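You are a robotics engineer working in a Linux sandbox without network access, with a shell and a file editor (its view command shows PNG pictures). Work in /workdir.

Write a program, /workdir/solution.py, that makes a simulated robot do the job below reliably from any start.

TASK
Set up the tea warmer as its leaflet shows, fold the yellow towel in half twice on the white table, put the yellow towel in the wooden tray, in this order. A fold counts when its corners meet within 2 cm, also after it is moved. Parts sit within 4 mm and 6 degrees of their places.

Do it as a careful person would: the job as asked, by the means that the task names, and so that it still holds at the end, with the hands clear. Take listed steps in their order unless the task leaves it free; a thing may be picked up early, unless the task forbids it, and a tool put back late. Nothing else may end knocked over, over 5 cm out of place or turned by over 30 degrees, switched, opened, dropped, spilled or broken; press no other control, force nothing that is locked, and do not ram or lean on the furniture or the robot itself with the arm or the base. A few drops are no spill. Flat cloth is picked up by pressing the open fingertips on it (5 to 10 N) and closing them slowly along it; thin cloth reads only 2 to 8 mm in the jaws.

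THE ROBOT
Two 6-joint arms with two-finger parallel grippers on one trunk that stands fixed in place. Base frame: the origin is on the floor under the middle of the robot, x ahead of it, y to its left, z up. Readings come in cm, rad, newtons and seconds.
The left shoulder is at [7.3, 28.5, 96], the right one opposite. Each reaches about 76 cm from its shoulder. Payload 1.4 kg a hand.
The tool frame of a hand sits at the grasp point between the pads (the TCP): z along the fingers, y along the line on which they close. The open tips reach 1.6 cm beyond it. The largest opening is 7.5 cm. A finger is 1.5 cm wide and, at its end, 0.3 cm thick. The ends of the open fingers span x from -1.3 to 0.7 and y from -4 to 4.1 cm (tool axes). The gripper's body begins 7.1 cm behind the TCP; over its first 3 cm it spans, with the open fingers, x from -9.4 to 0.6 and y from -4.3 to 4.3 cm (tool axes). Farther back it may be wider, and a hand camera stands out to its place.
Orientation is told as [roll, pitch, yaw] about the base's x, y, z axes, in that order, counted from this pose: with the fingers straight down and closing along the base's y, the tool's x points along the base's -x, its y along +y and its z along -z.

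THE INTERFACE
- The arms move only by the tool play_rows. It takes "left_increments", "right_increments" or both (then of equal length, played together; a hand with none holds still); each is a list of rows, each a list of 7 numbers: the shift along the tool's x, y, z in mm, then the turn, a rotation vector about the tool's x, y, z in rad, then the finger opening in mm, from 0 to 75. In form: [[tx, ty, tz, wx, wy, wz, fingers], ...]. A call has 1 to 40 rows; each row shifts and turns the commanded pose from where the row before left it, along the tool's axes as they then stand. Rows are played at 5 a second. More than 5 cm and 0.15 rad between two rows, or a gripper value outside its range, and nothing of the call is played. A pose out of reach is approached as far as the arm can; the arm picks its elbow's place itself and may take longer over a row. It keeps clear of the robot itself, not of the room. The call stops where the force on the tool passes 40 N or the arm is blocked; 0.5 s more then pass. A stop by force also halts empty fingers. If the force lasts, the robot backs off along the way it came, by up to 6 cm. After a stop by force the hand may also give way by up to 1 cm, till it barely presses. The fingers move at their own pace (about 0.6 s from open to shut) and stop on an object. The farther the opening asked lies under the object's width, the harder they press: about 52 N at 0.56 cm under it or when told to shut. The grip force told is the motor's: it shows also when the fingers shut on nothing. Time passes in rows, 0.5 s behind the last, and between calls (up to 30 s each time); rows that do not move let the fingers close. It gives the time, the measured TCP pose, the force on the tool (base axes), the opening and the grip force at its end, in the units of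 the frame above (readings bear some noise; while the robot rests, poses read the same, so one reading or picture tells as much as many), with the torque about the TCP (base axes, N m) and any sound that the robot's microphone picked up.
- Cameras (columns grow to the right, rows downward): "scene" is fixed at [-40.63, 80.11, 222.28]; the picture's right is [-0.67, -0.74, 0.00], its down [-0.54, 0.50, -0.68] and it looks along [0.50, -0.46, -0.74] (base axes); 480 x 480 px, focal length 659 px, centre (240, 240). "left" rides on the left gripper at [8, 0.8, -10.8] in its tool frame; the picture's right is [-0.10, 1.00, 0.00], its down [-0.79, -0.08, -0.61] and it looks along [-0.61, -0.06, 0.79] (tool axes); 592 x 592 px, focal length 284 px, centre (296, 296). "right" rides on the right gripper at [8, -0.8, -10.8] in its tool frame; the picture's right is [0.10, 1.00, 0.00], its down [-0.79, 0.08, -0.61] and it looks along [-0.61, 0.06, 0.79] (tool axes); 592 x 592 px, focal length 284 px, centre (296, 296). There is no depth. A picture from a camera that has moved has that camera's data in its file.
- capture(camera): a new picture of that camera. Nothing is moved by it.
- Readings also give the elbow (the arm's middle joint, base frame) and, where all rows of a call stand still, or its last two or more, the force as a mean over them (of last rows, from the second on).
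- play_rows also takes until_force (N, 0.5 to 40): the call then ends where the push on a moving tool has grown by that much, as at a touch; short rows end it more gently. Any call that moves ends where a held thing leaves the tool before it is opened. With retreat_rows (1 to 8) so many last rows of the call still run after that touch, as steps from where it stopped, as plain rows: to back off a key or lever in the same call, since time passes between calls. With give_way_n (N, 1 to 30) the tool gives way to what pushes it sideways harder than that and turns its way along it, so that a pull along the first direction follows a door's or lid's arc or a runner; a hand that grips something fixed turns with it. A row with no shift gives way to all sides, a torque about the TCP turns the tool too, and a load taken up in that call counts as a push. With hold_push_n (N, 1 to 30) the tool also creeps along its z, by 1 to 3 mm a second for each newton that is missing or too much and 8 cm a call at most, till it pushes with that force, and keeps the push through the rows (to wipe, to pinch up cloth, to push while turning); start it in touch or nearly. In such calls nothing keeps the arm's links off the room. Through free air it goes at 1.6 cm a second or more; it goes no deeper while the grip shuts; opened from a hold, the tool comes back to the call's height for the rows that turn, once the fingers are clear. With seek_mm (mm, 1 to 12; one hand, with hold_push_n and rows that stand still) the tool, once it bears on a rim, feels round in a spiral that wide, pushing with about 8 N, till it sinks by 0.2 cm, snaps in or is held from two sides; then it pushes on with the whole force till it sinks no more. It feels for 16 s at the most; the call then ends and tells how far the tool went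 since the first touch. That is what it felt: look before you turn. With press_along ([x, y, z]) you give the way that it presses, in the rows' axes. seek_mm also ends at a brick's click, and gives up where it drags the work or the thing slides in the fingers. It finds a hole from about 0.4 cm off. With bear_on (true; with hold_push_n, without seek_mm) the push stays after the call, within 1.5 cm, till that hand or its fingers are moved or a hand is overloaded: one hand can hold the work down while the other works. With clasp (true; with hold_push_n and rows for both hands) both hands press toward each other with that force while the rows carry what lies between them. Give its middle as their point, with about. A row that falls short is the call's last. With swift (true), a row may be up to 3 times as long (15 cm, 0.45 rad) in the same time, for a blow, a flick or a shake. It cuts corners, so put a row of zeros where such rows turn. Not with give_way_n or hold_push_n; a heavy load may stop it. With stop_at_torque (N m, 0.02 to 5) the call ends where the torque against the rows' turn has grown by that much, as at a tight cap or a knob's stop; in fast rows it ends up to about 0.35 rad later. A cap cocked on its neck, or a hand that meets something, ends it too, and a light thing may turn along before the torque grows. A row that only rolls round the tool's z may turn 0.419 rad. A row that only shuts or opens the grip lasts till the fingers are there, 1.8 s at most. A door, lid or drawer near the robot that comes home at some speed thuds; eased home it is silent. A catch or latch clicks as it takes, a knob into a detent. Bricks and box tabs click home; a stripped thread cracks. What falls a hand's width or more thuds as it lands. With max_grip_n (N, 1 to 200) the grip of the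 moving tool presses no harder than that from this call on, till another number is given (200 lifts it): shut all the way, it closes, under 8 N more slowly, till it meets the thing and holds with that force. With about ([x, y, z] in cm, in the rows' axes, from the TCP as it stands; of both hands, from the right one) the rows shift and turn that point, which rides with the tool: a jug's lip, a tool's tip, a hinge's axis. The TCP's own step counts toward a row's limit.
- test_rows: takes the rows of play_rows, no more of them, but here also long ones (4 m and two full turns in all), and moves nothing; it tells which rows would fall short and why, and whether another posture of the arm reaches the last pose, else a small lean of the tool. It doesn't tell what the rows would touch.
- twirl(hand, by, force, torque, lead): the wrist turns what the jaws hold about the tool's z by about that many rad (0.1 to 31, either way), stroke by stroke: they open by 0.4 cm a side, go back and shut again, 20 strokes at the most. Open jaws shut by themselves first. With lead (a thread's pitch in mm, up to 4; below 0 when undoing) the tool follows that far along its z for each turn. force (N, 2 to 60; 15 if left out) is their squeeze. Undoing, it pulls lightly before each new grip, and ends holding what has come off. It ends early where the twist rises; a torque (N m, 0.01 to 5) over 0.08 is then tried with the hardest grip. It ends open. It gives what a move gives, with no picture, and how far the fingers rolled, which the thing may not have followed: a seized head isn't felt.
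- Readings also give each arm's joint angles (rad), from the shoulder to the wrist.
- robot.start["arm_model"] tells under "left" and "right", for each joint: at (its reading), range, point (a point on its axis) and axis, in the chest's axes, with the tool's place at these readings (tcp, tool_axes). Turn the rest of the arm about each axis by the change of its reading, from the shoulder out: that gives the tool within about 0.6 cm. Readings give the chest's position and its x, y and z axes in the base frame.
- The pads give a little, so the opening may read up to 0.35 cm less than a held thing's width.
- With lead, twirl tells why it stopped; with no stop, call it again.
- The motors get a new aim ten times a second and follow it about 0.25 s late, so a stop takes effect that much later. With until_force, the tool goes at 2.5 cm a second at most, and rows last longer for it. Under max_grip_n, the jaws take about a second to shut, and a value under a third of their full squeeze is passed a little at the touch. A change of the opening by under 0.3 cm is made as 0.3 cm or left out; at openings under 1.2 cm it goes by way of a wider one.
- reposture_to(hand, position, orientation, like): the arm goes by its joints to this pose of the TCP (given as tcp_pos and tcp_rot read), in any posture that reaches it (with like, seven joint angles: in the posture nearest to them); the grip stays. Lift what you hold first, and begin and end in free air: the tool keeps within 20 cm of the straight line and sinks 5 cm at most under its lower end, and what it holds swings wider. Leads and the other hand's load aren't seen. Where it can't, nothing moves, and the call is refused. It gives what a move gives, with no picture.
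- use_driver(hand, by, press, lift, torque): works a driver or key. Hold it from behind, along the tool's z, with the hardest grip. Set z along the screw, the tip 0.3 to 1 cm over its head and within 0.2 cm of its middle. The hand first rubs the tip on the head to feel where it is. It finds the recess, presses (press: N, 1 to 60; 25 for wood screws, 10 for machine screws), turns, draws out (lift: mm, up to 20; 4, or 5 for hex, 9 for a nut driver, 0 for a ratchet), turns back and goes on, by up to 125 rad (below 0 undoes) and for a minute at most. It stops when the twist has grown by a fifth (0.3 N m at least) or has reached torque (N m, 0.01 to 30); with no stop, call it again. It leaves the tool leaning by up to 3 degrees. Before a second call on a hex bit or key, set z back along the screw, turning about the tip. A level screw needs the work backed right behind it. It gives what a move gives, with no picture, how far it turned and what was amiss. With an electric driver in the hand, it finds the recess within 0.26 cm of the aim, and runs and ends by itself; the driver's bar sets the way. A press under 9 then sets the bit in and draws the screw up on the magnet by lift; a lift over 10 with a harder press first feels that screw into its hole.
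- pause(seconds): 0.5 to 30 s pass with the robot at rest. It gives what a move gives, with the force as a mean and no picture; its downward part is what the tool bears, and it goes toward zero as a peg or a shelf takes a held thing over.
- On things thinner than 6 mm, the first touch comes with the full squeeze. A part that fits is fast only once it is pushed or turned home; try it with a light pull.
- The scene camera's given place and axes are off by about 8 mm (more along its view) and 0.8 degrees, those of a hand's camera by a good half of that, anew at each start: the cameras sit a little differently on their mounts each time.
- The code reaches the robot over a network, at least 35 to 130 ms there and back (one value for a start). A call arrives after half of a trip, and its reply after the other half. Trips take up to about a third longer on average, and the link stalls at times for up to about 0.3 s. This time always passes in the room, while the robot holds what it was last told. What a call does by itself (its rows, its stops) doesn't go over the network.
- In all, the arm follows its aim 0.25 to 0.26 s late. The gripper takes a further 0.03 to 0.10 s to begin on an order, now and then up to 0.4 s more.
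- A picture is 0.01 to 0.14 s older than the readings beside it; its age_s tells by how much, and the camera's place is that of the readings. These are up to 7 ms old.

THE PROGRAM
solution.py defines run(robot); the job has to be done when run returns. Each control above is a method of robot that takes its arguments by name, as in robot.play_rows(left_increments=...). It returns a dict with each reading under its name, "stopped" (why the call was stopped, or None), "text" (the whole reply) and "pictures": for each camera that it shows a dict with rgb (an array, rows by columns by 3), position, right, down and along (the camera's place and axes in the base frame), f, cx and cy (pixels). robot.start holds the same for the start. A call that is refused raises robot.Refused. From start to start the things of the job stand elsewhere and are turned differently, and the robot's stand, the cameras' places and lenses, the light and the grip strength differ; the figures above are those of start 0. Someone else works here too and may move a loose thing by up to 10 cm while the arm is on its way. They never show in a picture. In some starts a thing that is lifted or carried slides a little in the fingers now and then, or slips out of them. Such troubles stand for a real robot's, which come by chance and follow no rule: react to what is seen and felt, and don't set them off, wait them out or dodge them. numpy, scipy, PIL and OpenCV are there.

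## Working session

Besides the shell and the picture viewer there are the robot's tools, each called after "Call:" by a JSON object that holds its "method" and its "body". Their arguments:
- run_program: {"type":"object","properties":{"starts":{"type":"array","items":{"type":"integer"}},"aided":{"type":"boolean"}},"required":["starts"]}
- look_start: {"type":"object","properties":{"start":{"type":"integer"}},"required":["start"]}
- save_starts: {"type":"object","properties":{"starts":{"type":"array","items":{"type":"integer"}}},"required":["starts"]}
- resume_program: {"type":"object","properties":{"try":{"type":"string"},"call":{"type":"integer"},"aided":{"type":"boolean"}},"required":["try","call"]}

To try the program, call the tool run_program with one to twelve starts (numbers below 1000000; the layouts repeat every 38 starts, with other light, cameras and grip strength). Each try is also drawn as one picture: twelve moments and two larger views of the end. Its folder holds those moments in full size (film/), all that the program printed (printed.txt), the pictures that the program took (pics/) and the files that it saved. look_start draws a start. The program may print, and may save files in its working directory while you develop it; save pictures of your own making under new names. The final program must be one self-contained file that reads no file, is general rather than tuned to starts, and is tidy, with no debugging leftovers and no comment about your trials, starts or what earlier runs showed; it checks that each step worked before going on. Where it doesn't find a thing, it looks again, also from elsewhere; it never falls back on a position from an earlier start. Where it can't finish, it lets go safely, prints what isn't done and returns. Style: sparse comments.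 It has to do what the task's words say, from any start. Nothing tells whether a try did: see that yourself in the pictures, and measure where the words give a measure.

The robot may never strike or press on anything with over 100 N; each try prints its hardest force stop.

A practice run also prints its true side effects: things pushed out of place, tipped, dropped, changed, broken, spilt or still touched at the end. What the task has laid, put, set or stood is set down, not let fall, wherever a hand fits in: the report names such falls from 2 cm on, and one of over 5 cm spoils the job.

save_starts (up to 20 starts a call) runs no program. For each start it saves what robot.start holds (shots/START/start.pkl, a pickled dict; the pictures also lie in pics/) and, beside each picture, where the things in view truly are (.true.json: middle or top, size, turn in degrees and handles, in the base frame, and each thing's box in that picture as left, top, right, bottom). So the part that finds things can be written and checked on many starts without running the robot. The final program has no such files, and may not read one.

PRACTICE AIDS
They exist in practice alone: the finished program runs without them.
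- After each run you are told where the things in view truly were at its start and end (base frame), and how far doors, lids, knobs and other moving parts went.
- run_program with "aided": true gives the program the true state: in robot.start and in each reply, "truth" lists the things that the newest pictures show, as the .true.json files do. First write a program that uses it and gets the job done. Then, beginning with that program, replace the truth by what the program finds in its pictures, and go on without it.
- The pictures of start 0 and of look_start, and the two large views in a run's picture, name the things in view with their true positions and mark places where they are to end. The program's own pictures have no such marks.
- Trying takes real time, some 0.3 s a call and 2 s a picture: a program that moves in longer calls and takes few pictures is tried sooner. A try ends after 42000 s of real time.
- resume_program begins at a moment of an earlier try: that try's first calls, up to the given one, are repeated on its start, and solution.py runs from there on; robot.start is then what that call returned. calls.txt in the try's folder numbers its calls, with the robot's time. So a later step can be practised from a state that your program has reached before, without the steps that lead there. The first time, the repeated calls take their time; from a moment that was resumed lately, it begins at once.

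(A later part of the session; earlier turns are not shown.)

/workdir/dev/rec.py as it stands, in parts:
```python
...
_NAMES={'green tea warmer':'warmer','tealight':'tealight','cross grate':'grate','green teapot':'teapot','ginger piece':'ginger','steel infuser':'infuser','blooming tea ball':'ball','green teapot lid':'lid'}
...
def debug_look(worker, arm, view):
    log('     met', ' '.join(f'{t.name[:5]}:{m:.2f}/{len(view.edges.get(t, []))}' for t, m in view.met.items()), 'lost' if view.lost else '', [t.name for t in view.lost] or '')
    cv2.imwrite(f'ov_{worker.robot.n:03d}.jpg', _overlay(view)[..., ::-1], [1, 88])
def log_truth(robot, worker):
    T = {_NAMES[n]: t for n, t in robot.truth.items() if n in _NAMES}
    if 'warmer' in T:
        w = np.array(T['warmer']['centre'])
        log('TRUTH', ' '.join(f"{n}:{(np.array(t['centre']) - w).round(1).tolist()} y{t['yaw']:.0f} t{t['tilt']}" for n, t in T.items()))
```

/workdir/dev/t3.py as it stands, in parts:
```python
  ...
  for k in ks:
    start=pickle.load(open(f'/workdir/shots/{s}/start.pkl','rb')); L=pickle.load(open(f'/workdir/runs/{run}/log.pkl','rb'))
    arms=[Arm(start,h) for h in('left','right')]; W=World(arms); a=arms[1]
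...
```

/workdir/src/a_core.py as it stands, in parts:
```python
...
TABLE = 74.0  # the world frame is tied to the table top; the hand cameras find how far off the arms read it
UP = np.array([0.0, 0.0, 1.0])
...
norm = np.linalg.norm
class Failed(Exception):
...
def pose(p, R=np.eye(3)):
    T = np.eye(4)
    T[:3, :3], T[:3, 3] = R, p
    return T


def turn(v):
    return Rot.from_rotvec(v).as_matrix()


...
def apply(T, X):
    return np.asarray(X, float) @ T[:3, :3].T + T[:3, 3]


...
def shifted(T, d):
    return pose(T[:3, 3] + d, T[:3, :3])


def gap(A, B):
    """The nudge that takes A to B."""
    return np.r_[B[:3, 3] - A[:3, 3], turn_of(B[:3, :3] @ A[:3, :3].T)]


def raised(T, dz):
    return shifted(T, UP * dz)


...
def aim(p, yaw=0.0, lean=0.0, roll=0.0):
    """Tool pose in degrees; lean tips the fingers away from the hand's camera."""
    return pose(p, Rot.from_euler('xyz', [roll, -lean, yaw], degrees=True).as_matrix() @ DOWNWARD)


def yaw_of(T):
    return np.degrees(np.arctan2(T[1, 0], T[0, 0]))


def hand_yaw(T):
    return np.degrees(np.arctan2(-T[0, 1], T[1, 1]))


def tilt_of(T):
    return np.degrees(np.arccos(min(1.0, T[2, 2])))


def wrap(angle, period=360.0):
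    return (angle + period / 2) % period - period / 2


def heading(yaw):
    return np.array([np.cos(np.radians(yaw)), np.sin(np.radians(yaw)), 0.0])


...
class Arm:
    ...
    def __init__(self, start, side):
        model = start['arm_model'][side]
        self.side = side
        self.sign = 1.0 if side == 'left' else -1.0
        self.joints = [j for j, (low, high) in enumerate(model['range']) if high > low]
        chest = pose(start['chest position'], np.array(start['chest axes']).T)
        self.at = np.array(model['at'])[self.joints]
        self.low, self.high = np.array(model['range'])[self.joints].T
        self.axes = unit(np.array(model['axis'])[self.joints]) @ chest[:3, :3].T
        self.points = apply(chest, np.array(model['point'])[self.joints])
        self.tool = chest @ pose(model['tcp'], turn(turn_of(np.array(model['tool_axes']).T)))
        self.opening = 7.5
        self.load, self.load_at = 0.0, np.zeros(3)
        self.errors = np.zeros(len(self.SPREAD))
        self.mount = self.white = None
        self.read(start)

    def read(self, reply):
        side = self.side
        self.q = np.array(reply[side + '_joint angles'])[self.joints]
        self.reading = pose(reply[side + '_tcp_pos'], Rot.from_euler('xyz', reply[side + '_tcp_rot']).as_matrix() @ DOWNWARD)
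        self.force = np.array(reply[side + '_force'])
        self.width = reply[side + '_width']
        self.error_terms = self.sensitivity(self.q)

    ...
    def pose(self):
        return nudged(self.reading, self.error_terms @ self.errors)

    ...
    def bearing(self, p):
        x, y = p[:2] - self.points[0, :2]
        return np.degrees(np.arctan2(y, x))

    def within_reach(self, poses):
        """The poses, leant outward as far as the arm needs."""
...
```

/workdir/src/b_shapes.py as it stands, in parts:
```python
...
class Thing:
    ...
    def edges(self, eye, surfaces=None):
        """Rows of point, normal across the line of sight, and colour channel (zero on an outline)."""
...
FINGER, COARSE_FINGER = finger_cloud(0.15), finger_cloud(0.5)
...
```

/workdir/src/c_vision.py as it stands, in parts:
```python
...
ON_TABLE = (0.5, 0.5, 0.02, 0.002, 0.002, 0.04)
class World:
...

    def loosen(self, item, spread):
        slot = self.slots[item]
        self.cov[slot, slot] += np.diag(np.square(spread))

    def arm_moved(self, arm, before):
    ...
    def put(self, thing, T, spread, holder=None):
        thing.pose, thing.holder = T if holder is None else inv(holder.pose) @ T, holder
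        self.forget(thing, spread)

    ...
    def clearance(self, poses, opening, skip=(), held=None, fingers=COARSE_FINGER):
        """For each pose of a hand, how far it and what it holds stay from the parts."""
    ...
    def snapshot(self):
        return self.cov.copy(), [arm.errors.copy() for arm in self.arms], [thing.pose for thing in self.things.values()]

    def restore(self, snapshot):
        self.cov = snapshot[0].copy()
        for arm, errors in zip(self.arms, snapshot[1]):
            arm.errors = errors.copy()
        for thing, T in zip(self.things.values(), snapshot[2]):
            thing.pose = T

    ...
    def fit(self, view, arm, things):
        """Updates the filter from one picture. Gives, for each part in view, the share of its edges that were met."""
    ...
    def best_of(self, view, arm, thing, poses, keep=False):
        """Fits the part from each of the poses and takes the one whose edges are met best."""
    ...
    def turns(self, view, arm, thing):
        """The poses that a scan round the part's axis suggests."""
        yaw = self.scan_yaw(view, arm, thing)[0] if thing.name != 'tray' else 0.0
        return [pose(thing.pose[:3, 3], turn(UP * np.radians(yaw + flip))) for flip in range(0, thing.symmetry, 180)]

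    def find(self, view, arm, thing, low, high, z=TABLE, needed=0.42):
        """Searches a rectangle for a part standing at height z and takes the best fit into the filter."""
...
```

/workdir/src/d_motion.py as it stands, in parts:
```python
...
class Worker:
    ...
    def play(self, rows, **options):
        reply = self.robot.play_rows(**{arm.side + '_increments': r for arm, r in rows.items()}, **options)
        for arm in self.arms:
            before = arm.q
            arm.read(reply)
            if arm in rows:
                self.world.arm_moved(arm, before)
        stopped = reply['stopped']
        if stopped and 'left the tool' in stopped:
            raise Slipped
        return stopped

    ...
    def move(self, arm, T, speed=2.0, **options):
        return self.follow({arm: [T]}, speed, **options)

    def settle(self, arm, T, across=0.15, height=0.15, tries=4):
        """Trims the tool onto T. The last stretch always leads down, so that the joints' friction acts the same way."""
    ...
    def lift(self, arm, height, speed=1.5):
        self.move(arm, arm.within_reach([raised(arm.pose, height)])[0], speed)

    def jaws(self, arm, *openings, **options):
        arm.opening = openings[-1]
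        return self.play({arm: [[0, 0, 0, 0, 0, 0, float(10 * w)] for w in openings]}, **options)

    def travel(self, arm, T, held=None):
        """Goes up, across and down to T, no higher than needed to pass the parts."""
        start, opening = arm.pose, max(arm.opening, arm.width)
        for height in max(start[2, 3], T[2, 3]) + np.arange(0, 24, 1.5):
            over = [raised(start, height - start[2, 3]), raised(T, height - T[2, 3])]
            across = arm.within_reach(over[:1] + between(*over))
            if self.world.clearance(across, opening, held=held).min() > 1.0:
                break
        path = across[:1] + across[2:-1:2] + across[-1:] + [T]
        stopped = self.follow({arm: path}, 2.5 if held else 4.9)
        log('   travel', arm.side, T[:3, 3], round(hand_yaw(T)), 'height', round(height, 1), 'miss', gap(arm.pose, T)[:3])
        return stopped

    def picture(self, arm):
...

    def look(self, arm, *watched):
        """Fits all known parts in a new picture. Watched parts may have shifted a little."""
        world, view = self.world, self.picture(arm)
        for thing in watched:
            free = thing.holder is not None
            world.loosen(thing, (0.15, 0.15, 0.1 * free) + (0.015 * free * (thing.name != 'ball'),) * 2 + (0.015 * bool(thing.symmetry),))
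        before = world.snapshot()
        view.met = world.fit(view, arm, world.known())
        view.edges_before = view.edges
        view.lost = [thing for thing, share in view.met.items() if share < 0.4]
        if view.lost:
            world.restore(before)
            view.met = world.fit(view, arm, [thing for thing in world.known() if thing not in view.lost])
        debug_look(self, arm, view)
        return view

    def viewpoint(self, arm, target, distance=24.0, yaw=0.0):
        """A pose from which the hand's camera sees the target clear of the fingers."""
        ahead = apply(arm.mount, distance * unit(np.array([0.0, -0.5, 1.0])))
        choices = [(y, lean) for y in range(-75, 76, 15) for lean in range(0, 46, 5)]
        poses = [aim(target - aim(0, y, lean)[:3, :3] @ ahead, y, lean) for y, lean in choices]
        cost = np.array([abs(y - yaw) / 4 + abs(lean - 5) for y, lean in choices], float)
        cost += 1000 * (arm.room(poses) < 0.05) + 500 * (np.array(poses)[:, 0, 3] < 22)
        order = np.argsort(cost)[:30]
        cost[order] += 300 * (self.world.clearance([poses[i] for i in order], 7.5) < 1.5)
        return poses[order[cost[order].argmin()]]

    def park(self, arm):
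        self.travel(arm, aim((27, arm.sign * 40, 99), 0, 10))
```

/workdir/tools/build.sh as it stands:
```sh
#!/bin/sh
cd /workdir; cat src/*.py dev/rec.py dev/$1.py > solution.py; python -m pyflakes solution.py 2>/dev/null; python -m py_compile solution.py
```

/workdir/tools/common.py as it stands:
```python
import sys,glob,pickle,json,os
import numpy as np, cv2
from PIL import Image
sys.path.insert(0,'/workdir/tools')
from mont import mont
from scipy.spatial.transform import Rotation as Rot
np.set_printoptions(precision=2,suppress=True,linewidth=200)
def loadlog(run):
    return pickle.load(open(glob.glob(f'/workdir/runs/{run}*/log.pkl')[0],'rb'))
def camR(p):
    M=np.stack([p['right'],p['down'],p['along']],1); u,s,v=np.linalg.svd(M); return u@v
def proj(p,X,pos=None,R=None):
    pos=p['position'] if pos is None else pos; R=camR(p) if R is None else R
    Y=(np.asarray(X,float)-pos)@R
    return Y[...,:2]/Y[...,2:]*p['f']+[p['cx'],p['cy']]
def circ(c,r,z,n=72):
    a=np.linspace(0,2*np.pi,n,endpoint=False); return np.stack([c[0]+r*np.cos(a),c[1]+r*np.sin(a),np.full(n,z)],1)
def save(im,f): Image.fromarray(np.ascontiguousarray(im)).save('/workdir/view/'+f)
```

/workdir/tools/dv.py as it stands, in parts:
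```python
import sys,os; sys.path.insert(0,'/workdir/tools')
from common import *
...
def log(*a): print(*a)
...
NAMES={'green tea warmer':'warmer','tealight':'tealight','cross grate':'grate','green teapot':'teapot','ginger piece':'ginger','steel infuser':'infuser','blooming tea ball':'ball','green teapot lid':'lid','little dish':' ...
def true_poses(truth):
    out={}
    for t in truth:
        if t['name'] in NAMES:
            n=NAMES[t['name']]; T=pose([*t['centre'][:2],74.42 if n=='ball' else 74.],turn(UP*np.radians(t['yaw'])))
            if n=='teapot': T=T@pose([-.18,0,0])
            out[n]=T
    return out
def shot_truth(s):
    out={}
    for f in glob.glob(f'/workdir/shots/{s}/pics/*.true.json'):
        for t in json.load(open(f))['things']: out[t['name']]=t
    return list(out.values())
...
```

```bash
cd /workdir && python - <<'E'
p='src/c_vision.py'; s=open(p).read()
s=s.replace('''    def loosen(self, item, spread):
        slot = self.slots[item]
        self.cov[slot, slot] += np.diag(np.square(spread))
''','''    def loosen(self, thing, amount):
        """Allows for a shift on its base, or for a slide and a swing between the fingers."""
        if thing.holder is None:
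            ways = np.diag([1, 1, 0, 0, 0, 0.1 * bool(thing.symmetry)])
        else:
            ways = np.diag([1, 0.2, 1, 0.04, 0.14, 0.04]) * ([1, 1, 1, 0, 0, 0] if thing.name == 'ball' else 1)
            ways[4, :3] = np.cross(ways[4, 3:], thing.pose[:3, 3])
        self.cov[self.slots[thing], self.slots[thing]] += ways.T @ ways * amount ** 2
''')
open(p,'w').write(s)

p='src/d_motion.py'; s=open(p).read()
a=s.index("    def look(self"); b=s.index("    def viewpoint")
s=s[:a]+'''    def look(self, arm, *watched):
        """Fits all known parts in a new picture. Watched parts may have shifted a little."""
        world, view = self.world, self.picture(arm)
        for thing in watched:
            world.loosen(thing, 0.12)
        before = world.snapshot()
        met = world.fit(view, arm, world.known())
        view.edges_before = view.edges
        view.sizes = {thing: len(E) for thing, E in view.edges.items()}
        view.lost = [thing for thing in met if met[thing] < (0.6 if thing in watched else 0.45)]
        if view.lost:
            world.restore(before)
            for thing in sorted(view.lost, key=view.sizes.get, reverse=True):
                if view.sizes[thing] < 20:
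                    break
                world.loosen(thing, 0.8)
                share = world.fit(view, arm, [t for t in world.known() if t is thing or t not in view.lost]).get(thing, 0)
                log('     wide', thing.name, round(met[thing], 2), round(share, 2))
                if share > 0.65:
                    view.lost.remove(thing)
                    found = thing.pose
                world.restore(before)
                if thing not in view.lost:
                    thing.pose = found
                    world.loosen(thing, 0.8)
                    before = world.snapshot()
            view.lost = [thing for thing in view.lost if met[thing] < 0.45]
            met = world.fit(view, arm, [thing for thing in world.known() if thing not in view.lost])
        view.met = met
        debug_look(self, arm, view)
        return view

'''+s[b:]
s=s.replace('''        if stopped and 'left the tool' in stopped:
            raise Slipped
''','''        if 'left the tool' in (stopped or '') or any(arm.held and arm.width < 0.7 * arm.held for arm in self.arms):
            raise Slipped
''')
s=s.replace('''        arm.opening = openings[-1]
        return self.play(''','''        arm.opening, arm.held = openings[-1], None
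        return self.play(''')
s=s.replace("held=held).min() > 1.0:","held=held).min() > (2.4 if arm.load else 1.7):")
s=s.replace("path = across[:1] + across[2:-1:2] + across[-1:] + [T]","path = across[:1] * 2 + across[2:-1:2] + across[-1:] * 2 + [T]")
open(p,'w').write(s)
p='src/a_core.py'; s=open(p).read()
s=s.replace("        self.opening = 7.5\n","        self.opening, self.held = 7.5, None\n")
open(p,'w').write(s)
E
cat > src/e_tea.py <<'E'


# ---------------------------------------------------------------- the tea warmer

# In the leaflet's order: what a part goes on and how high over that; the gripped width, the fingertips' height on the
# part and their distance from its axis; spare opening, grip force and the hand's best lean.
Step = namedtuple('Step', 'base seat width tip back spare force lean')
STEPS = {
    'tealight': Step('warmer', 0.6, 3.8, 0.65, 0.0, 1.4, 14, 15),
    'grate': Step('warmer', 4.2, 4.64, 0.25, 0.0, 1.2, 35, 15),
    'teapot': Step('warmer', 5.38, 1.2, 5.5, 6.1, 2.0, 200, 28),
    'ginger': Step('teapot', 0.5, 2.14, 0.8, 0.0, 1.4, 10, 18),
    'infuser': Step('teapot', 3.0, 6.4, 5.1, 0.0, 1.1, 20, 15),
    'ball': Step('infuser', 0.15, 3.2, 1.05, 0.0, 1.3, 7, 18),
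    'lid': Step('infuser', 5.2, 2.24, 2.5, 0.0, 1.6, 25, 15),
}
CONTENTS = ('ginger', 'ball')
SEARCH_POSES = [(36, -36, 99, 0, 15), (28, -42, 97, -10, 5), (30, -22, 96, 15, 8), (44, -46, 96, -20, 25),
                (27, -58, 96, -25, 5), (44, -22, 96, 20, 25), (24, -28, 95, 0, 0), (28, -6, 95, 30, 8),
                (42, -60, 94, -35, 25), (42, -6, 94, 35, 25)]
FINGERTIP = np.array([0.65, 0.0, 1.57])
FREE_YAWS = np.arange(-90.0, 91, 10)
QUARTERS = np.array([-90.0, 0, 90])


def grip_pose(origin, step, yaw, lean):
    tip = origin + UP * step.tip - heading(yaw) * (step.back + max(0.15, 0.65 * (1 - lean / 35)))
    return aim(tip - aim(0, yaw, lean)[:3, :3] @ FINGERTIP, yaw, lean)


def upright(p, yaw):
    return pose(p, turn(UP * np.radians(yaw)))


class TeaWarmer:
    def __init__(self, worker):
        self.worker, self.world, self.things, self.arm = worker, worker.world, worker.things, worker.right
        self.warmer = self.things['warmer']
        self.loose = [self.things[name] for name in ('teapot', 'warmer', 'grate', 'lid', 'tealight', 'ball', 'infuser', 'ginger')]
        self.placed = []

    # -- finding

    def missing(self):
        return [thing for thing in self.loose if thing.pose is None]

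    def search(self, view):
        for thing in self.missing():
            far = 72 if self.warmer.pose is None else min(72, self.warmer.pose[0, 3] + 13)
            if self.world.find(view, self.arm, thing, (18, -78), (far, 14), TABLE + 0.3 * (thing.name == 'ball')):
                if thing.name == 'ball' and self.things['dish'].pose is None:
                    self.world.put(self.things['dish'], raised(thing.pose, -0.4), ON_TABLE)

    def look(self, *watched):
        """Takes a picture; loose parts that are no longer where they were are searched for anew."""
        view = self.worker.look(self.arm, *watched)
        for thing in view.lost:
            if thing in self.loose and thing.holder is None and (thing in watched or view.sizes[thing] > 40):
                log('   LOST', thing.name)
                former, thing.pose = thing.pose, None
                if thing is self.warmer and self.placed:
                    self.search(view)
                    thing.pose = former if thing.pose is None else thing.pose
                    self.carry_along(former, thing.pose, self.placed)
        self.search(view)
        return view

    def carry_along(self, before, after, riders):
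        for thing in riders:
            if thing.pose is not None:
                thing.pose = shifted(thing.pose, after[:3, 3] - before[:3, 3])
                self.world.loosen(thing, 0.3)

    def survey(self, least=0):
        for count, (x, y, z, yaw, lean) in enumerate(SEARCH_POSES * 2):
            if count >= least and not self.missing():
                return
            self.worker.travel(self.arm, aim((x, y, z - 4 * (count >= len(SEARCH_POSES))), yaw, lean))
            self.look()
        if self.missing():
            raise Failed('cannot find the ' + ', '.join(thing.name for thing in self.missing()))

    def study(self, thing, yaws):
        """Close views that settle how a part is turned."""
        for yaw in yaws:
            self.survey()
            self.worker.travel(self.arm, self.worker.viewpoint(self.arm, thing.pose[:3, 3] + 5 * UP, 22 if thing is self.warmer else 26, yaw))
            view = self.look(thing)
            if thing.pose is not None:
                others = [T for T in self.world.turns(view, self.arm, thing) if abs(wrap(yaw_of(T) - yaw_of(thing.pose), thing.symmetry)) > 3]
                if others:
                    self.world.best_of(view, self.arm, thing, others, keep=True)
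                log('   study', thing.name, round(yaw_of(thing.pose), 1), [round(yaw_of(T), 1) for T in others])

    # -- planning

    def goal(self, thing):
        step = STEPS[thing.name]
        return self.things[step.base].pose[:3, 3] + UP * step.seat

    def offset(self, thing):
        """From its place: x, y, z, turn and tilt."""
        turned = wrap(yaw_of(thing.place) - yaw_of(self.warmer.pose), 90) if thing.symmetry else 0.0
        return np.r_[thing.place[:3, 3] - self.goal(thing), turned, tilt_of(thing.place)]

    def merits(self, thing, at, yaws, lean, spare, skip):
        """How good each yaw of the hand is for holding the part there; negative where it would touch or not reach."""
        arm, step = self.arm, STEPS[thing.name]
        poses = [grip_pose(at, step, yaw, lean) for yaw in yaws]
        room = np.minimum(arm.room(poses), arm.room([raised(T, 5) for T in poses]) + 0.03)
        clear = np.min([self.world.clearance([raised(T, h) for T in poses], step.width + spare, skip) for h in (0, 2, 4)], axis=0)
        camera_x = np.array([apply(T, (10.6, 0, -12))[0] for T in poses])
        return (1 + np.minimum(clear, 1.5) + 8 * np.minimum(clear - 0.5, 0) + 4 * np.minimum(room, 0.2) - 20 * (room < 0.03)
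                - abs(yaws - arm.bearing(at) / 2) / 150 - abs(lean - step.lean) / 60 - np.maximum(0, PLATFORM_EDGE - camera_x))

    def grips(self, thing):
        """Merit, yaw and lean of the ways to pick the part, best first."""
        step, own = STEPS[thing.name], yaw_of(thing.pose)
        yaws = {'grate': wrap(own + 45, 90) + QUARTERS, 'teapot': wrap(np.array([own + 180]))}.get(thing.name, FREE_YAWS)
        leans = range(20, 41, 5) if step.back else range(0, 46, 5)
        return sorted(((merit, yaw, lean) for lean in leans for yaw, merit in
                       zip(yaws, self.merits(thing, thing.pose[:3, 3], yaws, lean, step.spare, [thing]))), reverse=True)

    def access(self, pot, yaw):
        """The merit of picking the worst placed of the remaining parts once the pot stands on the warmer."""
        actual, pot.pose = pot.pose, upright(self.goal(pot), yaw)
        near = [thing for thing in self.loose if thing not in (pot, self.warmer) and norm((thing.pose - pot.pose)[:2, 3]) < 18]
        merit = min([self.grips(thing)[0][0] for thing in near] + [3.0])
        pot.pose = actual
        return merit

    def plan(self, thing):
        """Chooses the hand's yaw for picking, its yaw for placing and its lean."""
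        step, base_yaw, own_yaw = STEPS[thing.name], yaw_of(self.warmer.pose), yaw_of(thing.pose)
        at = self.goal(thing) + UP * 4 * (thing.name in CONTENTS)
        best, known, access = (0.0, None), {}, {}
        for merit, yaw, lean in self.grips(thing)[:50]:
            yaws = wrap(yaw + base_yaw - own_yaw, 90) + QUARTERS if thing.symmetry else FREE_YAWS
            if (lean, round(yaws[0])) not in known:
                known[lean, round(yaws[0])] = self.merits(thing, at, yaws, lean, 0.6, [thing, self.warmer, *self.placed])
            total = np.minimum(merit, known[lean, round(yaws[0])])
            total += (total > 0) * (merit + known[lean, round(yaws[0])] - abs(yaws - yaw) / 300)
            for i in np.flatnonzero(total > 0) if step.back else ():
                if i not in access:
                    access[i] = self.access(thing, yaws[i] + 180)
                total[i] += 3 * max(access[i], 0)
            if total.max() > best[0]:
                best = total.max(), (yaw, yaws[total.argmax()], lean)
        log('   plan', thing.name, round(best[0], 2), np.array(best[1]), access or '')
        return best[1]

    # -- handling

    def pick(self, thing, yaw, lean):
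        """Grips and lifts the part; false if it has moved away or was missed."""
        worker, arm, step = self.worker, self.arm, STEPS[thing.name]
        planned = thing.pose
        arm.opening = min(7.5, step.width + step.spare)

        def target(height):
            turned = wrap(yaw_of(thing.pose) - yaw_of(planned)) if thing.symmetry else 0
            return raised(grip_pose(thing.pose[:3, 3], step, yaw + turned, lean), height)

        worker.travel(arm, arm.within_reach([target(6)])[0])
        for height in (2.5, 0.9, 0.0, None):
            self.look(thing)
            if self.missing() or norm((thing.pose - planned)[:3, 3]) > 1.0:
                worker.lift(arm, 4)
                return False
            if height is not None:
                worker.move(arm, target(height), 1.0)
            if not height:
                worker.settle(arm, target(0), 0.25)
        log('   at grip', gap(arm.pose, target(0))[:3])
        worker.jaws(arm, 0, 0, 0, max_grip_n=step.force)
        log('   gripped', arm.width)
        if abs(arm.width - step.width + 0.1) > 0.45:
            worker.jaws(arm, min(7.5, step.width + step.spare))
            worker.lift(arm, 4)
            return False
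        arm.held = arm.width
        self.world.put(thing, thing.pose, (0.03, 0.1, 0.03, 0.005, 0.005, 0.005), arm)
        thing.pose = shifted(thing.pose, [0, -apply(thing.pose, (step.back, 0, step.tip))[1], 0])
        self.look(thing)
        arm.load, arm.load_at = 0.35 * (thing.name == 'teapot'), apply(thing.pose, 4 * UP)
        up = arm.within_reach([raised(arm.pose, 2.0)])[0]
        for _ in range(3 if arm.load else 1):
            worker.move(arm, up, 0.6)
        return True

    def hand_for(self, thing, yaw, height):
        """The tool pose that holds the part level, that high over its place."""
        place, tool = thing.place, self.arm.pose
        level = turn(np.cross(place[:3, 2], UP)) if thing.name not in CONTENTS else np.eye(3)
        swing = yaw - hand_yaw(tool)
        if thing.symmetry:
            swing += wrap(yaw_of(self.warmer.pose) - yaw_of(place) - swing, 90)
        R = turn(UP * np.radians(swing)) @ level @ tool[:3, :3]
        return pose(self.goal(thing) + UP * height - R @ thing.pose[:3, 3], R)

    def watch(self, thing):
        """Looks at the held part and at what it goes on."""
        self.look(thing, self.things[STEPS[thing.name].base])
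        return self.offset(thing)

    def align(self, thing, yaw, height):
        self.worker.move(self.arm, self.hand_for(thing, yaw, height + 0.7), 1.0)
        for _ in range(5):
            offset = self.watch(thing)
            log('   hover', offset)
            fine = 0.25 if thing.name in CONTENTS else 0.1
            if norm(offset[:2]) < fine and abs(offset[3]) < 0.8 and offset[2] < height + 0.25:
                return
            self.worker.settle(self.arm, self.hand_for(thing, yaw, height), 0.8 * fine, 0.25, 3)

    def put_down(self, thing, yaw):
        worker, arm, step = self.worker, self.arm, STEPS[thing.name]
        entry = max(0.0, self.things[step.base].height - step.seat)
        opening = min(7.5, step.width + 0.6)
        self.look(thing)
        worker.travel(arm, arm.within_reach([self.hand_for(thing, yaw, entry + 2)])[0], thing)
        self.watch(thing)
        for _ in range(4):
            hover = 0.8 if thing.name == 'tealight' else entry + 0.4
            self.align(thing, yaw, hover)
            heights = np.arange(0, 7, 0.1)
            seated = self.hand_for(thing, yaw, 0)
            room = self.world.clearance([raised(seated, h) for h in heights], opening, [thing], fingers=FINGER[::3])
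            drop = max(heights[room < 0.08] + 0.1, default=0.0)
            for height in np.linspace(drop or -0.1, hover, int((hover - drop) / 2) + 2)[-2::-1]:
                stopped = worker.move(arm, self.hand_for(thing, yaw, height), 0.3, until_force=7)
                if stopped:
                    break
            offset = self.watch(thing)
            if drop + 0.2 < offset[2] < drop + 1.0:
                worker.move(arm, self.hand_for(thing, yaw, drop - 0.15), 0.2, until_force=7)
                offset = self.watch(thing)
            log('   down', offset, 'drop', drop, stopped)
            if offset[2] < drop + (0.6 if drop else 0.22) and (drop or norm(offset[:2]) < 0.22):
                break
        rest = upright(np.r_[thing.place[:2, 3], self.goal(thing)[2]], yaw_of(thing.place))
        worker.jaws(arm, opening, opening)
        arm.load = 0.0
        self.world.put(thing, rest, (0.2, 0.2, 0.2, 0.03, 0.03, 0.02))
        if thing.name in CONTENTS:
            thing.pose = None
        self.loose.remove(thing)
        self.placed.append(thing)
        worker.lift(arm, max(entry - drop, 0) + 4, 1.0)

    def sits(self, thing):
        if thing.name in CONTENTS:
            return True
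        view = self.look(thing)
        offset = self.offset(thing)
        log('   PLACED', thing.name, offset, view.met.get(thing))
        return norm(offset[:2]) < 0.3 and abs(offset[2]) < 0.25 and abs(offset[3]) < 4 and offset[4] < 4

    def place(self, thing):
        for _ in range(6):
            self.survey()
            if thing.name == 'teapot':
                self.study(thing, (0,))
                self.survey()
            plan = self.plan(thing)
            if plan is None:
                raise Failed('no room to grip the ' + thing.name)
            yaw, place_yaw, lean = plan
            try:
                if not self.pick(thing, yaw, lean):
                    continue
                self.put_down(thing, place_yaw)
            except Slipped:
                log('   SLIPPED', thing.name)
                self.arm.held, self.arm.load, thing.pose, thing.holder = None, 0.0, None, None
                self.worker.lift(self.arm, 6)
                continue
            if self.sits(thing):
                return
            self.placed.remove(thing)
            self.loose.append(thing)
        raise Failed('the %s is not in its place' % thing.name)

    def set_up(self):
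        self.survey(3)
        self.study(self.warmer, (-30, 30))
        for name in STEPS:
            log('== step', name)
            self.place(self.things[name])
            log_truth(self.worker.robot, self.worker)


PLATFORM_EDGE = 13.0
E
cat > dev/t4.py <<'E'
import sys; sys.path.insert(0,'/workdir/tools')
from dv import *
import pickle
np.set_printoptions(precision=2, suppress=True, linewidth=200)
class R: pass
for s in map(int,sys.argv[1:]):
    r=R(); r.start=pickle.load(open(f'/workdir/shots/{s}/start.pkl','rb'))
    w=Worker(r); tea=TeaWarmer(w); P=true_poses(shot_truth(s))
    if len(P)<8: print(s,'missing',set(NAMES.values())-set(P))
    for n,T in P.items(): w.things[n].pose=T
    tea.loose=[t for t in tea.loose if t.pose is not None]
    out=[]; t0=time.process_time()
    import builtins
    for n in STEPS:
        th=w.things[n]
        if th.pose is None: 
            th.pose=pose(tea.goal(th)); continue
        L=[]; globals()['log']=None
        import dv; dv.log=lambda *a: L.append(a)
        p=tea.plan(th); m=tea.grips(th)[0][0]
        out.append(f'{n[:4]}:{L[0][2]:.0f}/{m:.1f}{np.round(p).astype(int).tolist() if p else None}'.replace(' ',''))
        th.pose=upright(tea.goal(th), (p[1]+180) if p and n=='teapot' else yaw_of(tea.warmer.pose)); tea.loose.remove(th); tea.placed.append(th)
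    print(s,' '.join(out),f'{time.process_time()-t0:.0f}s',flush=True)
E
(python dev/t4.py $(seq 0 18) > /tmp/a.txt 2>&1 &  python dev/t4.py $(seq 19 37) > /tmp/b.txt 2>&1; wait); cat /tmp/a.txt /tmp/b.txt
```

```text
0 teal:9/3.1[30,0,15] grat:10/3.2[1,0,15] teap:14/3.2[-2,-45,30] ging:10/3.3[-10,0,20] infu:10/3.2[-20,0,15] ball:7/1.7[0,0,15] lid:10/3.3[-20,0,15] 16s
1 teal:10/3.3[0,0,15] grat:10/3.3[-9,0,15] teap:18/3.1[6,45,30] ging:9/3.1[0,0,25] infu:9/2.9[20,10,15] ball:7/1.8[10,10,15] lid:10/3.3[-20,0,15] 22s
2 teal:10/3.3[0,0,15] grat:10/3.2[4,0,15] teap:14/3.1[8,45,30] ging:10/3.3[0,0,20] infu:8/2.8[90,10,20] ball:7/1.7[0,0,20] lid:10/3.3[-20,0,20] 16s
3 teal:10/3.3[10,10,15] grat:10/3.3[1,0,15] teap:14/3.2[0,45,30] ging:10/3.3[10,10,20] infu:10/3.3[0,10,20] ball:7/1.8[20,10,20] lid:10/3.3[-10,10,20] 12s
4 teal:10/3.3[10,10,15] grat:10/3.3[-6,0,15] teap:14/3.2[0,45,30] ging:10/3.3[10,10,20] infu:9/2.8[70,10,20] ball:7/1.7[10,10,20] lid:10/3.3[-10,10,20] 16s
5 teal:9/3.1[-20,0,15] grat:10/3.3[-8,0,15] teap:14/3.3[-13,45,30] ging:10/3.2[0,0,20] infu:8/2.7[-50,0,5] ball:7/1.7[10,10,15] lid:10/3.3[-20,0,15] 16s
6 teal:10/3.3[-20,0,15] grat:10/3.2[0,0,15] teap:14/3.2[0,45,30] ging:10/3.2[0,0,20] infu:8/2.8[-50,0,5] ball:7/1.7[10,0,20] lid:10/3.3[-20,0,15] 15s
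7 teal:9/3.0[-40,0,15] grat:10/3.3[-4,0,15] teap:14/3.2[0,45,30] ging:10/3.3[-10,0,20] infu:8/2.7[70,0,35] ball:7/1.7[0,0,15] lid:9/3.1[-20,0,25] 17s
8 teal:9/3.1[-40,0,15] grat:10/3.2[0,0,15] teap:17/3.2[1,-45,30] ging:10/3.2[0,0,20] infu:8/2.7[60,0,25] ball:6/1.7[0,0,25] lid:9/3.3[-20,0,25] 15s
9 teal:10/3.3[0,0,15] grat:9/3.1[15,0,15] teap:14/3.1[5,45,30] ging:10/3.2[0,0,20] infu:8/2.8[-50,0,5] ball:7/1.7[0,0,20] lid:10/3.3[-20,0,15] 15s
10 teal:6/1.8[20,10,40] grat:10/3.2[-2,0,15] teap:14/3.2[0,45,30] ging:10/3.3[-10,0,20] infu:7/2.4[60,0,45] ball:7/1.7[0,0,15] lid:10/3.3[-20,0,20] 18s
11 teal:10/3.3[0,10,15] grat:10/3.2[9,0,15] teap:14/3.2[5,45,30] ging:10/3.2[40,10,20] infu:10/3.3[0,10,15] ball:7/1.6[10,10,15] lid:10/3.3[-20,10,15] 13s
12 teal:10/3.2[0,0,15] grat:10/3.2[0,0,15] teap:14/3.2[-1,45,30] ging:9/3.0[-40,0,15] infu:8/2.7[-50,0,0] ball:7/1.7[10,10,20] lid:10/3.3[-20,0,15] 16s
13 teal:10/3.1[-10,0,15] grat:10/3.3[-5,0,15] teap:14/3.2[2,45,30] ging:10/3.3[10,10,20] infu:8/2.7[70,10,20] ball:7/1.7[20,10,15] lid:9/3.3[-10,0,20] 16s
14 teal:10/3.3[0,0,15] grat:10/3.3[-10,0,15] teap:14/3.2[0,-45,30] ging:10/3.2[-10,0,20] infu:8/2.5[40,0,45] ball:6/1.7[0,0,25] lid:9/3.3[-20,0,25] 16s
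15 teal:8/2.5[-70,0,15] grat:10/3.3[-9,0,15] teap:14/3.2[-2,45,30] ging:10/3.2[0,10,15] infu:9/2.9[0,0,15] ball:7/1.7[10,10,20] lid:10/3.3[-20,10,15] 17s
16 teal:9/2.9[-70,-10,15] grat:10/3.3[-6,0,15] teap:14/3.2[0,-45,30] ging:10/3.2[-10,0,20] infu:8/2.7[60,0,20] ball:7/1.7[0,0,20] lid:10/3.3[-20,0,15] 16s
17 teal:9/3.0[50,10,15] grat:10/3.3[-4,0,15] teap:14/3.2[0,45,30] ging:8/2.8[30,10,35] infu:8/2.7[-50,0,5] ball:7/1.7[10,10,20] lid:10/3.3[-20,0,15] 19s
18 teal:10/3.3[0,0,15] grat:10/3.2[2,0,15] teap:14/3.2[0,45,30] ging:10/3.3[-20,0,20] infu:8/2.7[70,0,35] ball:7/1.7[0,0,20] lid:10/3.3[-20,0,15] 15s
19 teal:8/2.6[60,10,25] grat:10/3.2[4,0,15] teap:18/3.2[0,-45,30] ging:10/3.3[0,0,20] infu:9/2.9[-50,0,10] ball:7/1.7[10,10,20] lid:10/3.3[-20,0,15] 18s
20 teal:10/3.2[-10,0,15] grat:10/3.3[-1,0,15] teap:14/3.2[-5,45,30] ging:10/3.3[10,0,20] infu:8/2.7[-50,0,5] ball:7/1.7[10,10,15] lid:10/3.3[-20,0,15] 17s
21 teal:9/3.0[-60,-10,15] grat:10/3.2[0,0,15] teap:14/3.2[-3,-45,30] ging:9/3.1[-50,-10,20] infu:8/2.8[-50,-10,0] ball:7/1.7[0,0,15] lid:9/3.2[-50,-10,15] 15s
22 teal:10/3.3[10,10,15] grat:10/3.3[0,0,15] teap:17/3.2[2,-45,30] ging:10/3.2[10,10,20] infu:9/2.8[60,10,20] ball:7/1.7[20,10,20] lid:10/3.3[-20,0,20] 14s
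23 teal:10/3.3[-10,0,15] grat:10/3.2[-9,0,15] teap:14/3.1[2,-45,30] ging:10/3.3[-10,0,20] infu:8/2.8[60,0,20] ball:7/1.7[-10,-10,20] lid:10/3.3[-20,-10,15] 16s
24 teal:7/2.1[-70,0,15] grat:10/3.3[-2,0,15] teap:14/3.2[5,45,30] ging:10/3.2[-10,0,20] infu:8/2.6[70,10,25] ball:7/1.7[0,0,20] lid:10/3.3[-20,0,20] 16s
25 teal:10/3.2[-10,0,15] grat:10/3.2[7,0,15] teap:18/3.2[0,45,30] ging:10/3.2[-10,0,20] infu:8/2.9[70,10,20] ball:7/1.7[10,10,20] lid:10/3.3[-20,10,15] 14s
26 teal:10/3.3[0,0,15] grat:9/3.2[-1,-45,15] teap:18/3.2[0,0,30] ging:9/3.0[0,0,35] infu:8/2.7[50,0,30] ball:7/1.7[0,0,20] lid:10/3.3[-20,0,20] 14s
27 teal:10/3.3[10,10,15] grat:10/3.3[1,0,15] teap:17/3.2[0,45,30] ging:9/3.1[10,10,30] infu:8/2.8[50,10,30] ball:7/1.7[10,10,20] lid:10/3.3[-20,10,15] 22s
28 teal:10/3.2[20,10,15] grat:9/3.2[7,43,15] teap:17/3.2[1,-2,30] ging:8/2.6[10,10,40] infu:9/3.0[-10,0,15] ball:7/1.7[10,10,15] lid:10/3.3[-20,0,15] 18s
29 teal:10/3.3[0,0,15] grat:10/3.2[-5,0,15] teap:14/3.2[1,45,30] ging:10/3.2[0,0,20] infu:7/2.7[70,0,40] ball:7/1.7[10,0,20] lid:10/3.3[-20,0,15] 17s
30 teal:10/3.3[10,10,15] grat:10/3.3[4,0,15] teap:17/3.2[-1,-45,30] ging:10/3.2[-20,10,20] infu:9/2.8[60,10,20] ball:7/1.7[10,10,20] lid:10/3.3[-20,10,15] 14s
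31 teal:9/3.0[50,10,15] grat:10/3.2[11,0,15] teap:17/3.2[-2,45,30] ging:10/3.3[-20,10,20] infu:8/2.8[-40,10,5] ball:6/1.6[30,10,15] lid:10/3.3[-30,10,15] 14s
32 teal:10/3.2[-20,0,15] grat:10/3.2[0,0,15] teap:14/3.2[0,45,30] ging:10/3.3[10,0,20] infu:7/2.4[60,0,45] ball:6/1.7[0,0,25] lid:9/3.3[-20,0,25] 15s
33 teal:9/3.0[50,10,15] grat:8/2.8[-84,0,15] teap:14/3.2[1,45,30] ging:10/3.2[0,10,20] infu:10/3.2[10,10,15] ball:7/1.7[20,10,20] lid:10/3.3[-20,10,15] 16s
34 teal:8/2.8[-60,10,20] grat:10/3.3[5,0,20] teap:14/3.2[0,45,30] ging:9/3.2[-10,10,25] infu:8/2.4[80,10,35] ball:6/1.7[10,10,30] lid:9/3.3[-10,10,30] 18s
35 teal:9/3.0[-30,0,15] grat:10/3.2[8,0,15] teap:14/3.2[0,45,30] ging:10/3.3[-20,0,20] infu:8/2.7[70,10,20] ball:7/1.7[10,10,15] lid:10/3.3[-10,0,20] 15s
36 teal:10/3.3[0,0,15] grat:10/3.2[-3,0,15] teap:13/2.7[-98,-45,30] ging:10/3.2[0,0,20] infu:8/2.7[70,10,20] ball:7/1.7[10,10,15] lid:10/3.3[-20,0,15] 17s
37 teal:10/3.3[0,0,15] grat:10/3.2[2,0,15] teap:14/3.2[-5,45,30] ging:10/3.3[-10,0,20] infu:9/3.1[0,0,15] ball:7/1.7[10,10,20] lid:10/3.3[-20,0,15] 17s
```

```bash
cd /workdir && python - <<'E'
p='src/e_tea.py'; s=open(p).read()
s=s.replace("for thing in near] + [3.0])","for thing in near] + [2.5])")
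s=s.replace("total[i] += 3 * max(access[i], 0)","total[i] += 3 * max(access[i], 0) + 0.4 * (yaws[i] > 0)")
open(p,'w').write(s)
p='dev/rec.py'; s=open(p).read()
a=s.index("def log_truth")
s=s[:a]+'''def log_truth(robot, worker):
    T = {_NAMES[n]: t for n, t in robot.truth.items() if n in _NAMES}
    if 'warmer' in T:
        w = np.array(T['warmer']['centre']); out = []
        for n, z in dict(tealight=-1.1, grate=2.3, teapot=7.3, ginger=4.2, infuser=8.9, ball=7.6, lid=13.0).items():
            if n in T:
                d = np.array(T[n]['centre']) - w - [0, 0, z] - (.18 * heading(T[n]['yaw']) if n == 'teapot' else 0)
                if norm(d[:2]) < 5: out.append(f"{n[:5]}:{d[0]:.1f},{d[1]:.1f},{d[2]:.1f}" + (f" y{wrap(T[n]['yaw'] - T['warmer']['yaw'], 90):.0f}" if n in ('grate', 'teapot') else '') + (f" t{T[n]['tilt']}" if T[n]['tilt'] else ''))
        log('TRUTH', ' | '.join(out))
'''
open(p,'w').write(s)
E
cat > tools/sum.sh <<'E'
#!/bin/sh
# summary of the newest run (or of the run number given)
cd /workdir/runs; n=${1:-$(ls | tail -1 | cut -d_ -f1)}
for d in ${n}_*; do echo "## $d calls $(grep -c '^  #' $d/dev.txt) pics $(grep -c 'capture' $d/dev.txt)"; grep -E "^== |SLIPPED|LOST|Error|Failed|^TRUTH|^RESULT|^!" $d/dev.txt | awk '/^== /{st=$3;next} /^TRUTH/{t=$0;next} {print st": "substr($0,1,200)} END{print t}'; done
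E
chmod +x tools/sum.sh; tools/build.sh x2
```

```text
(no output)
```

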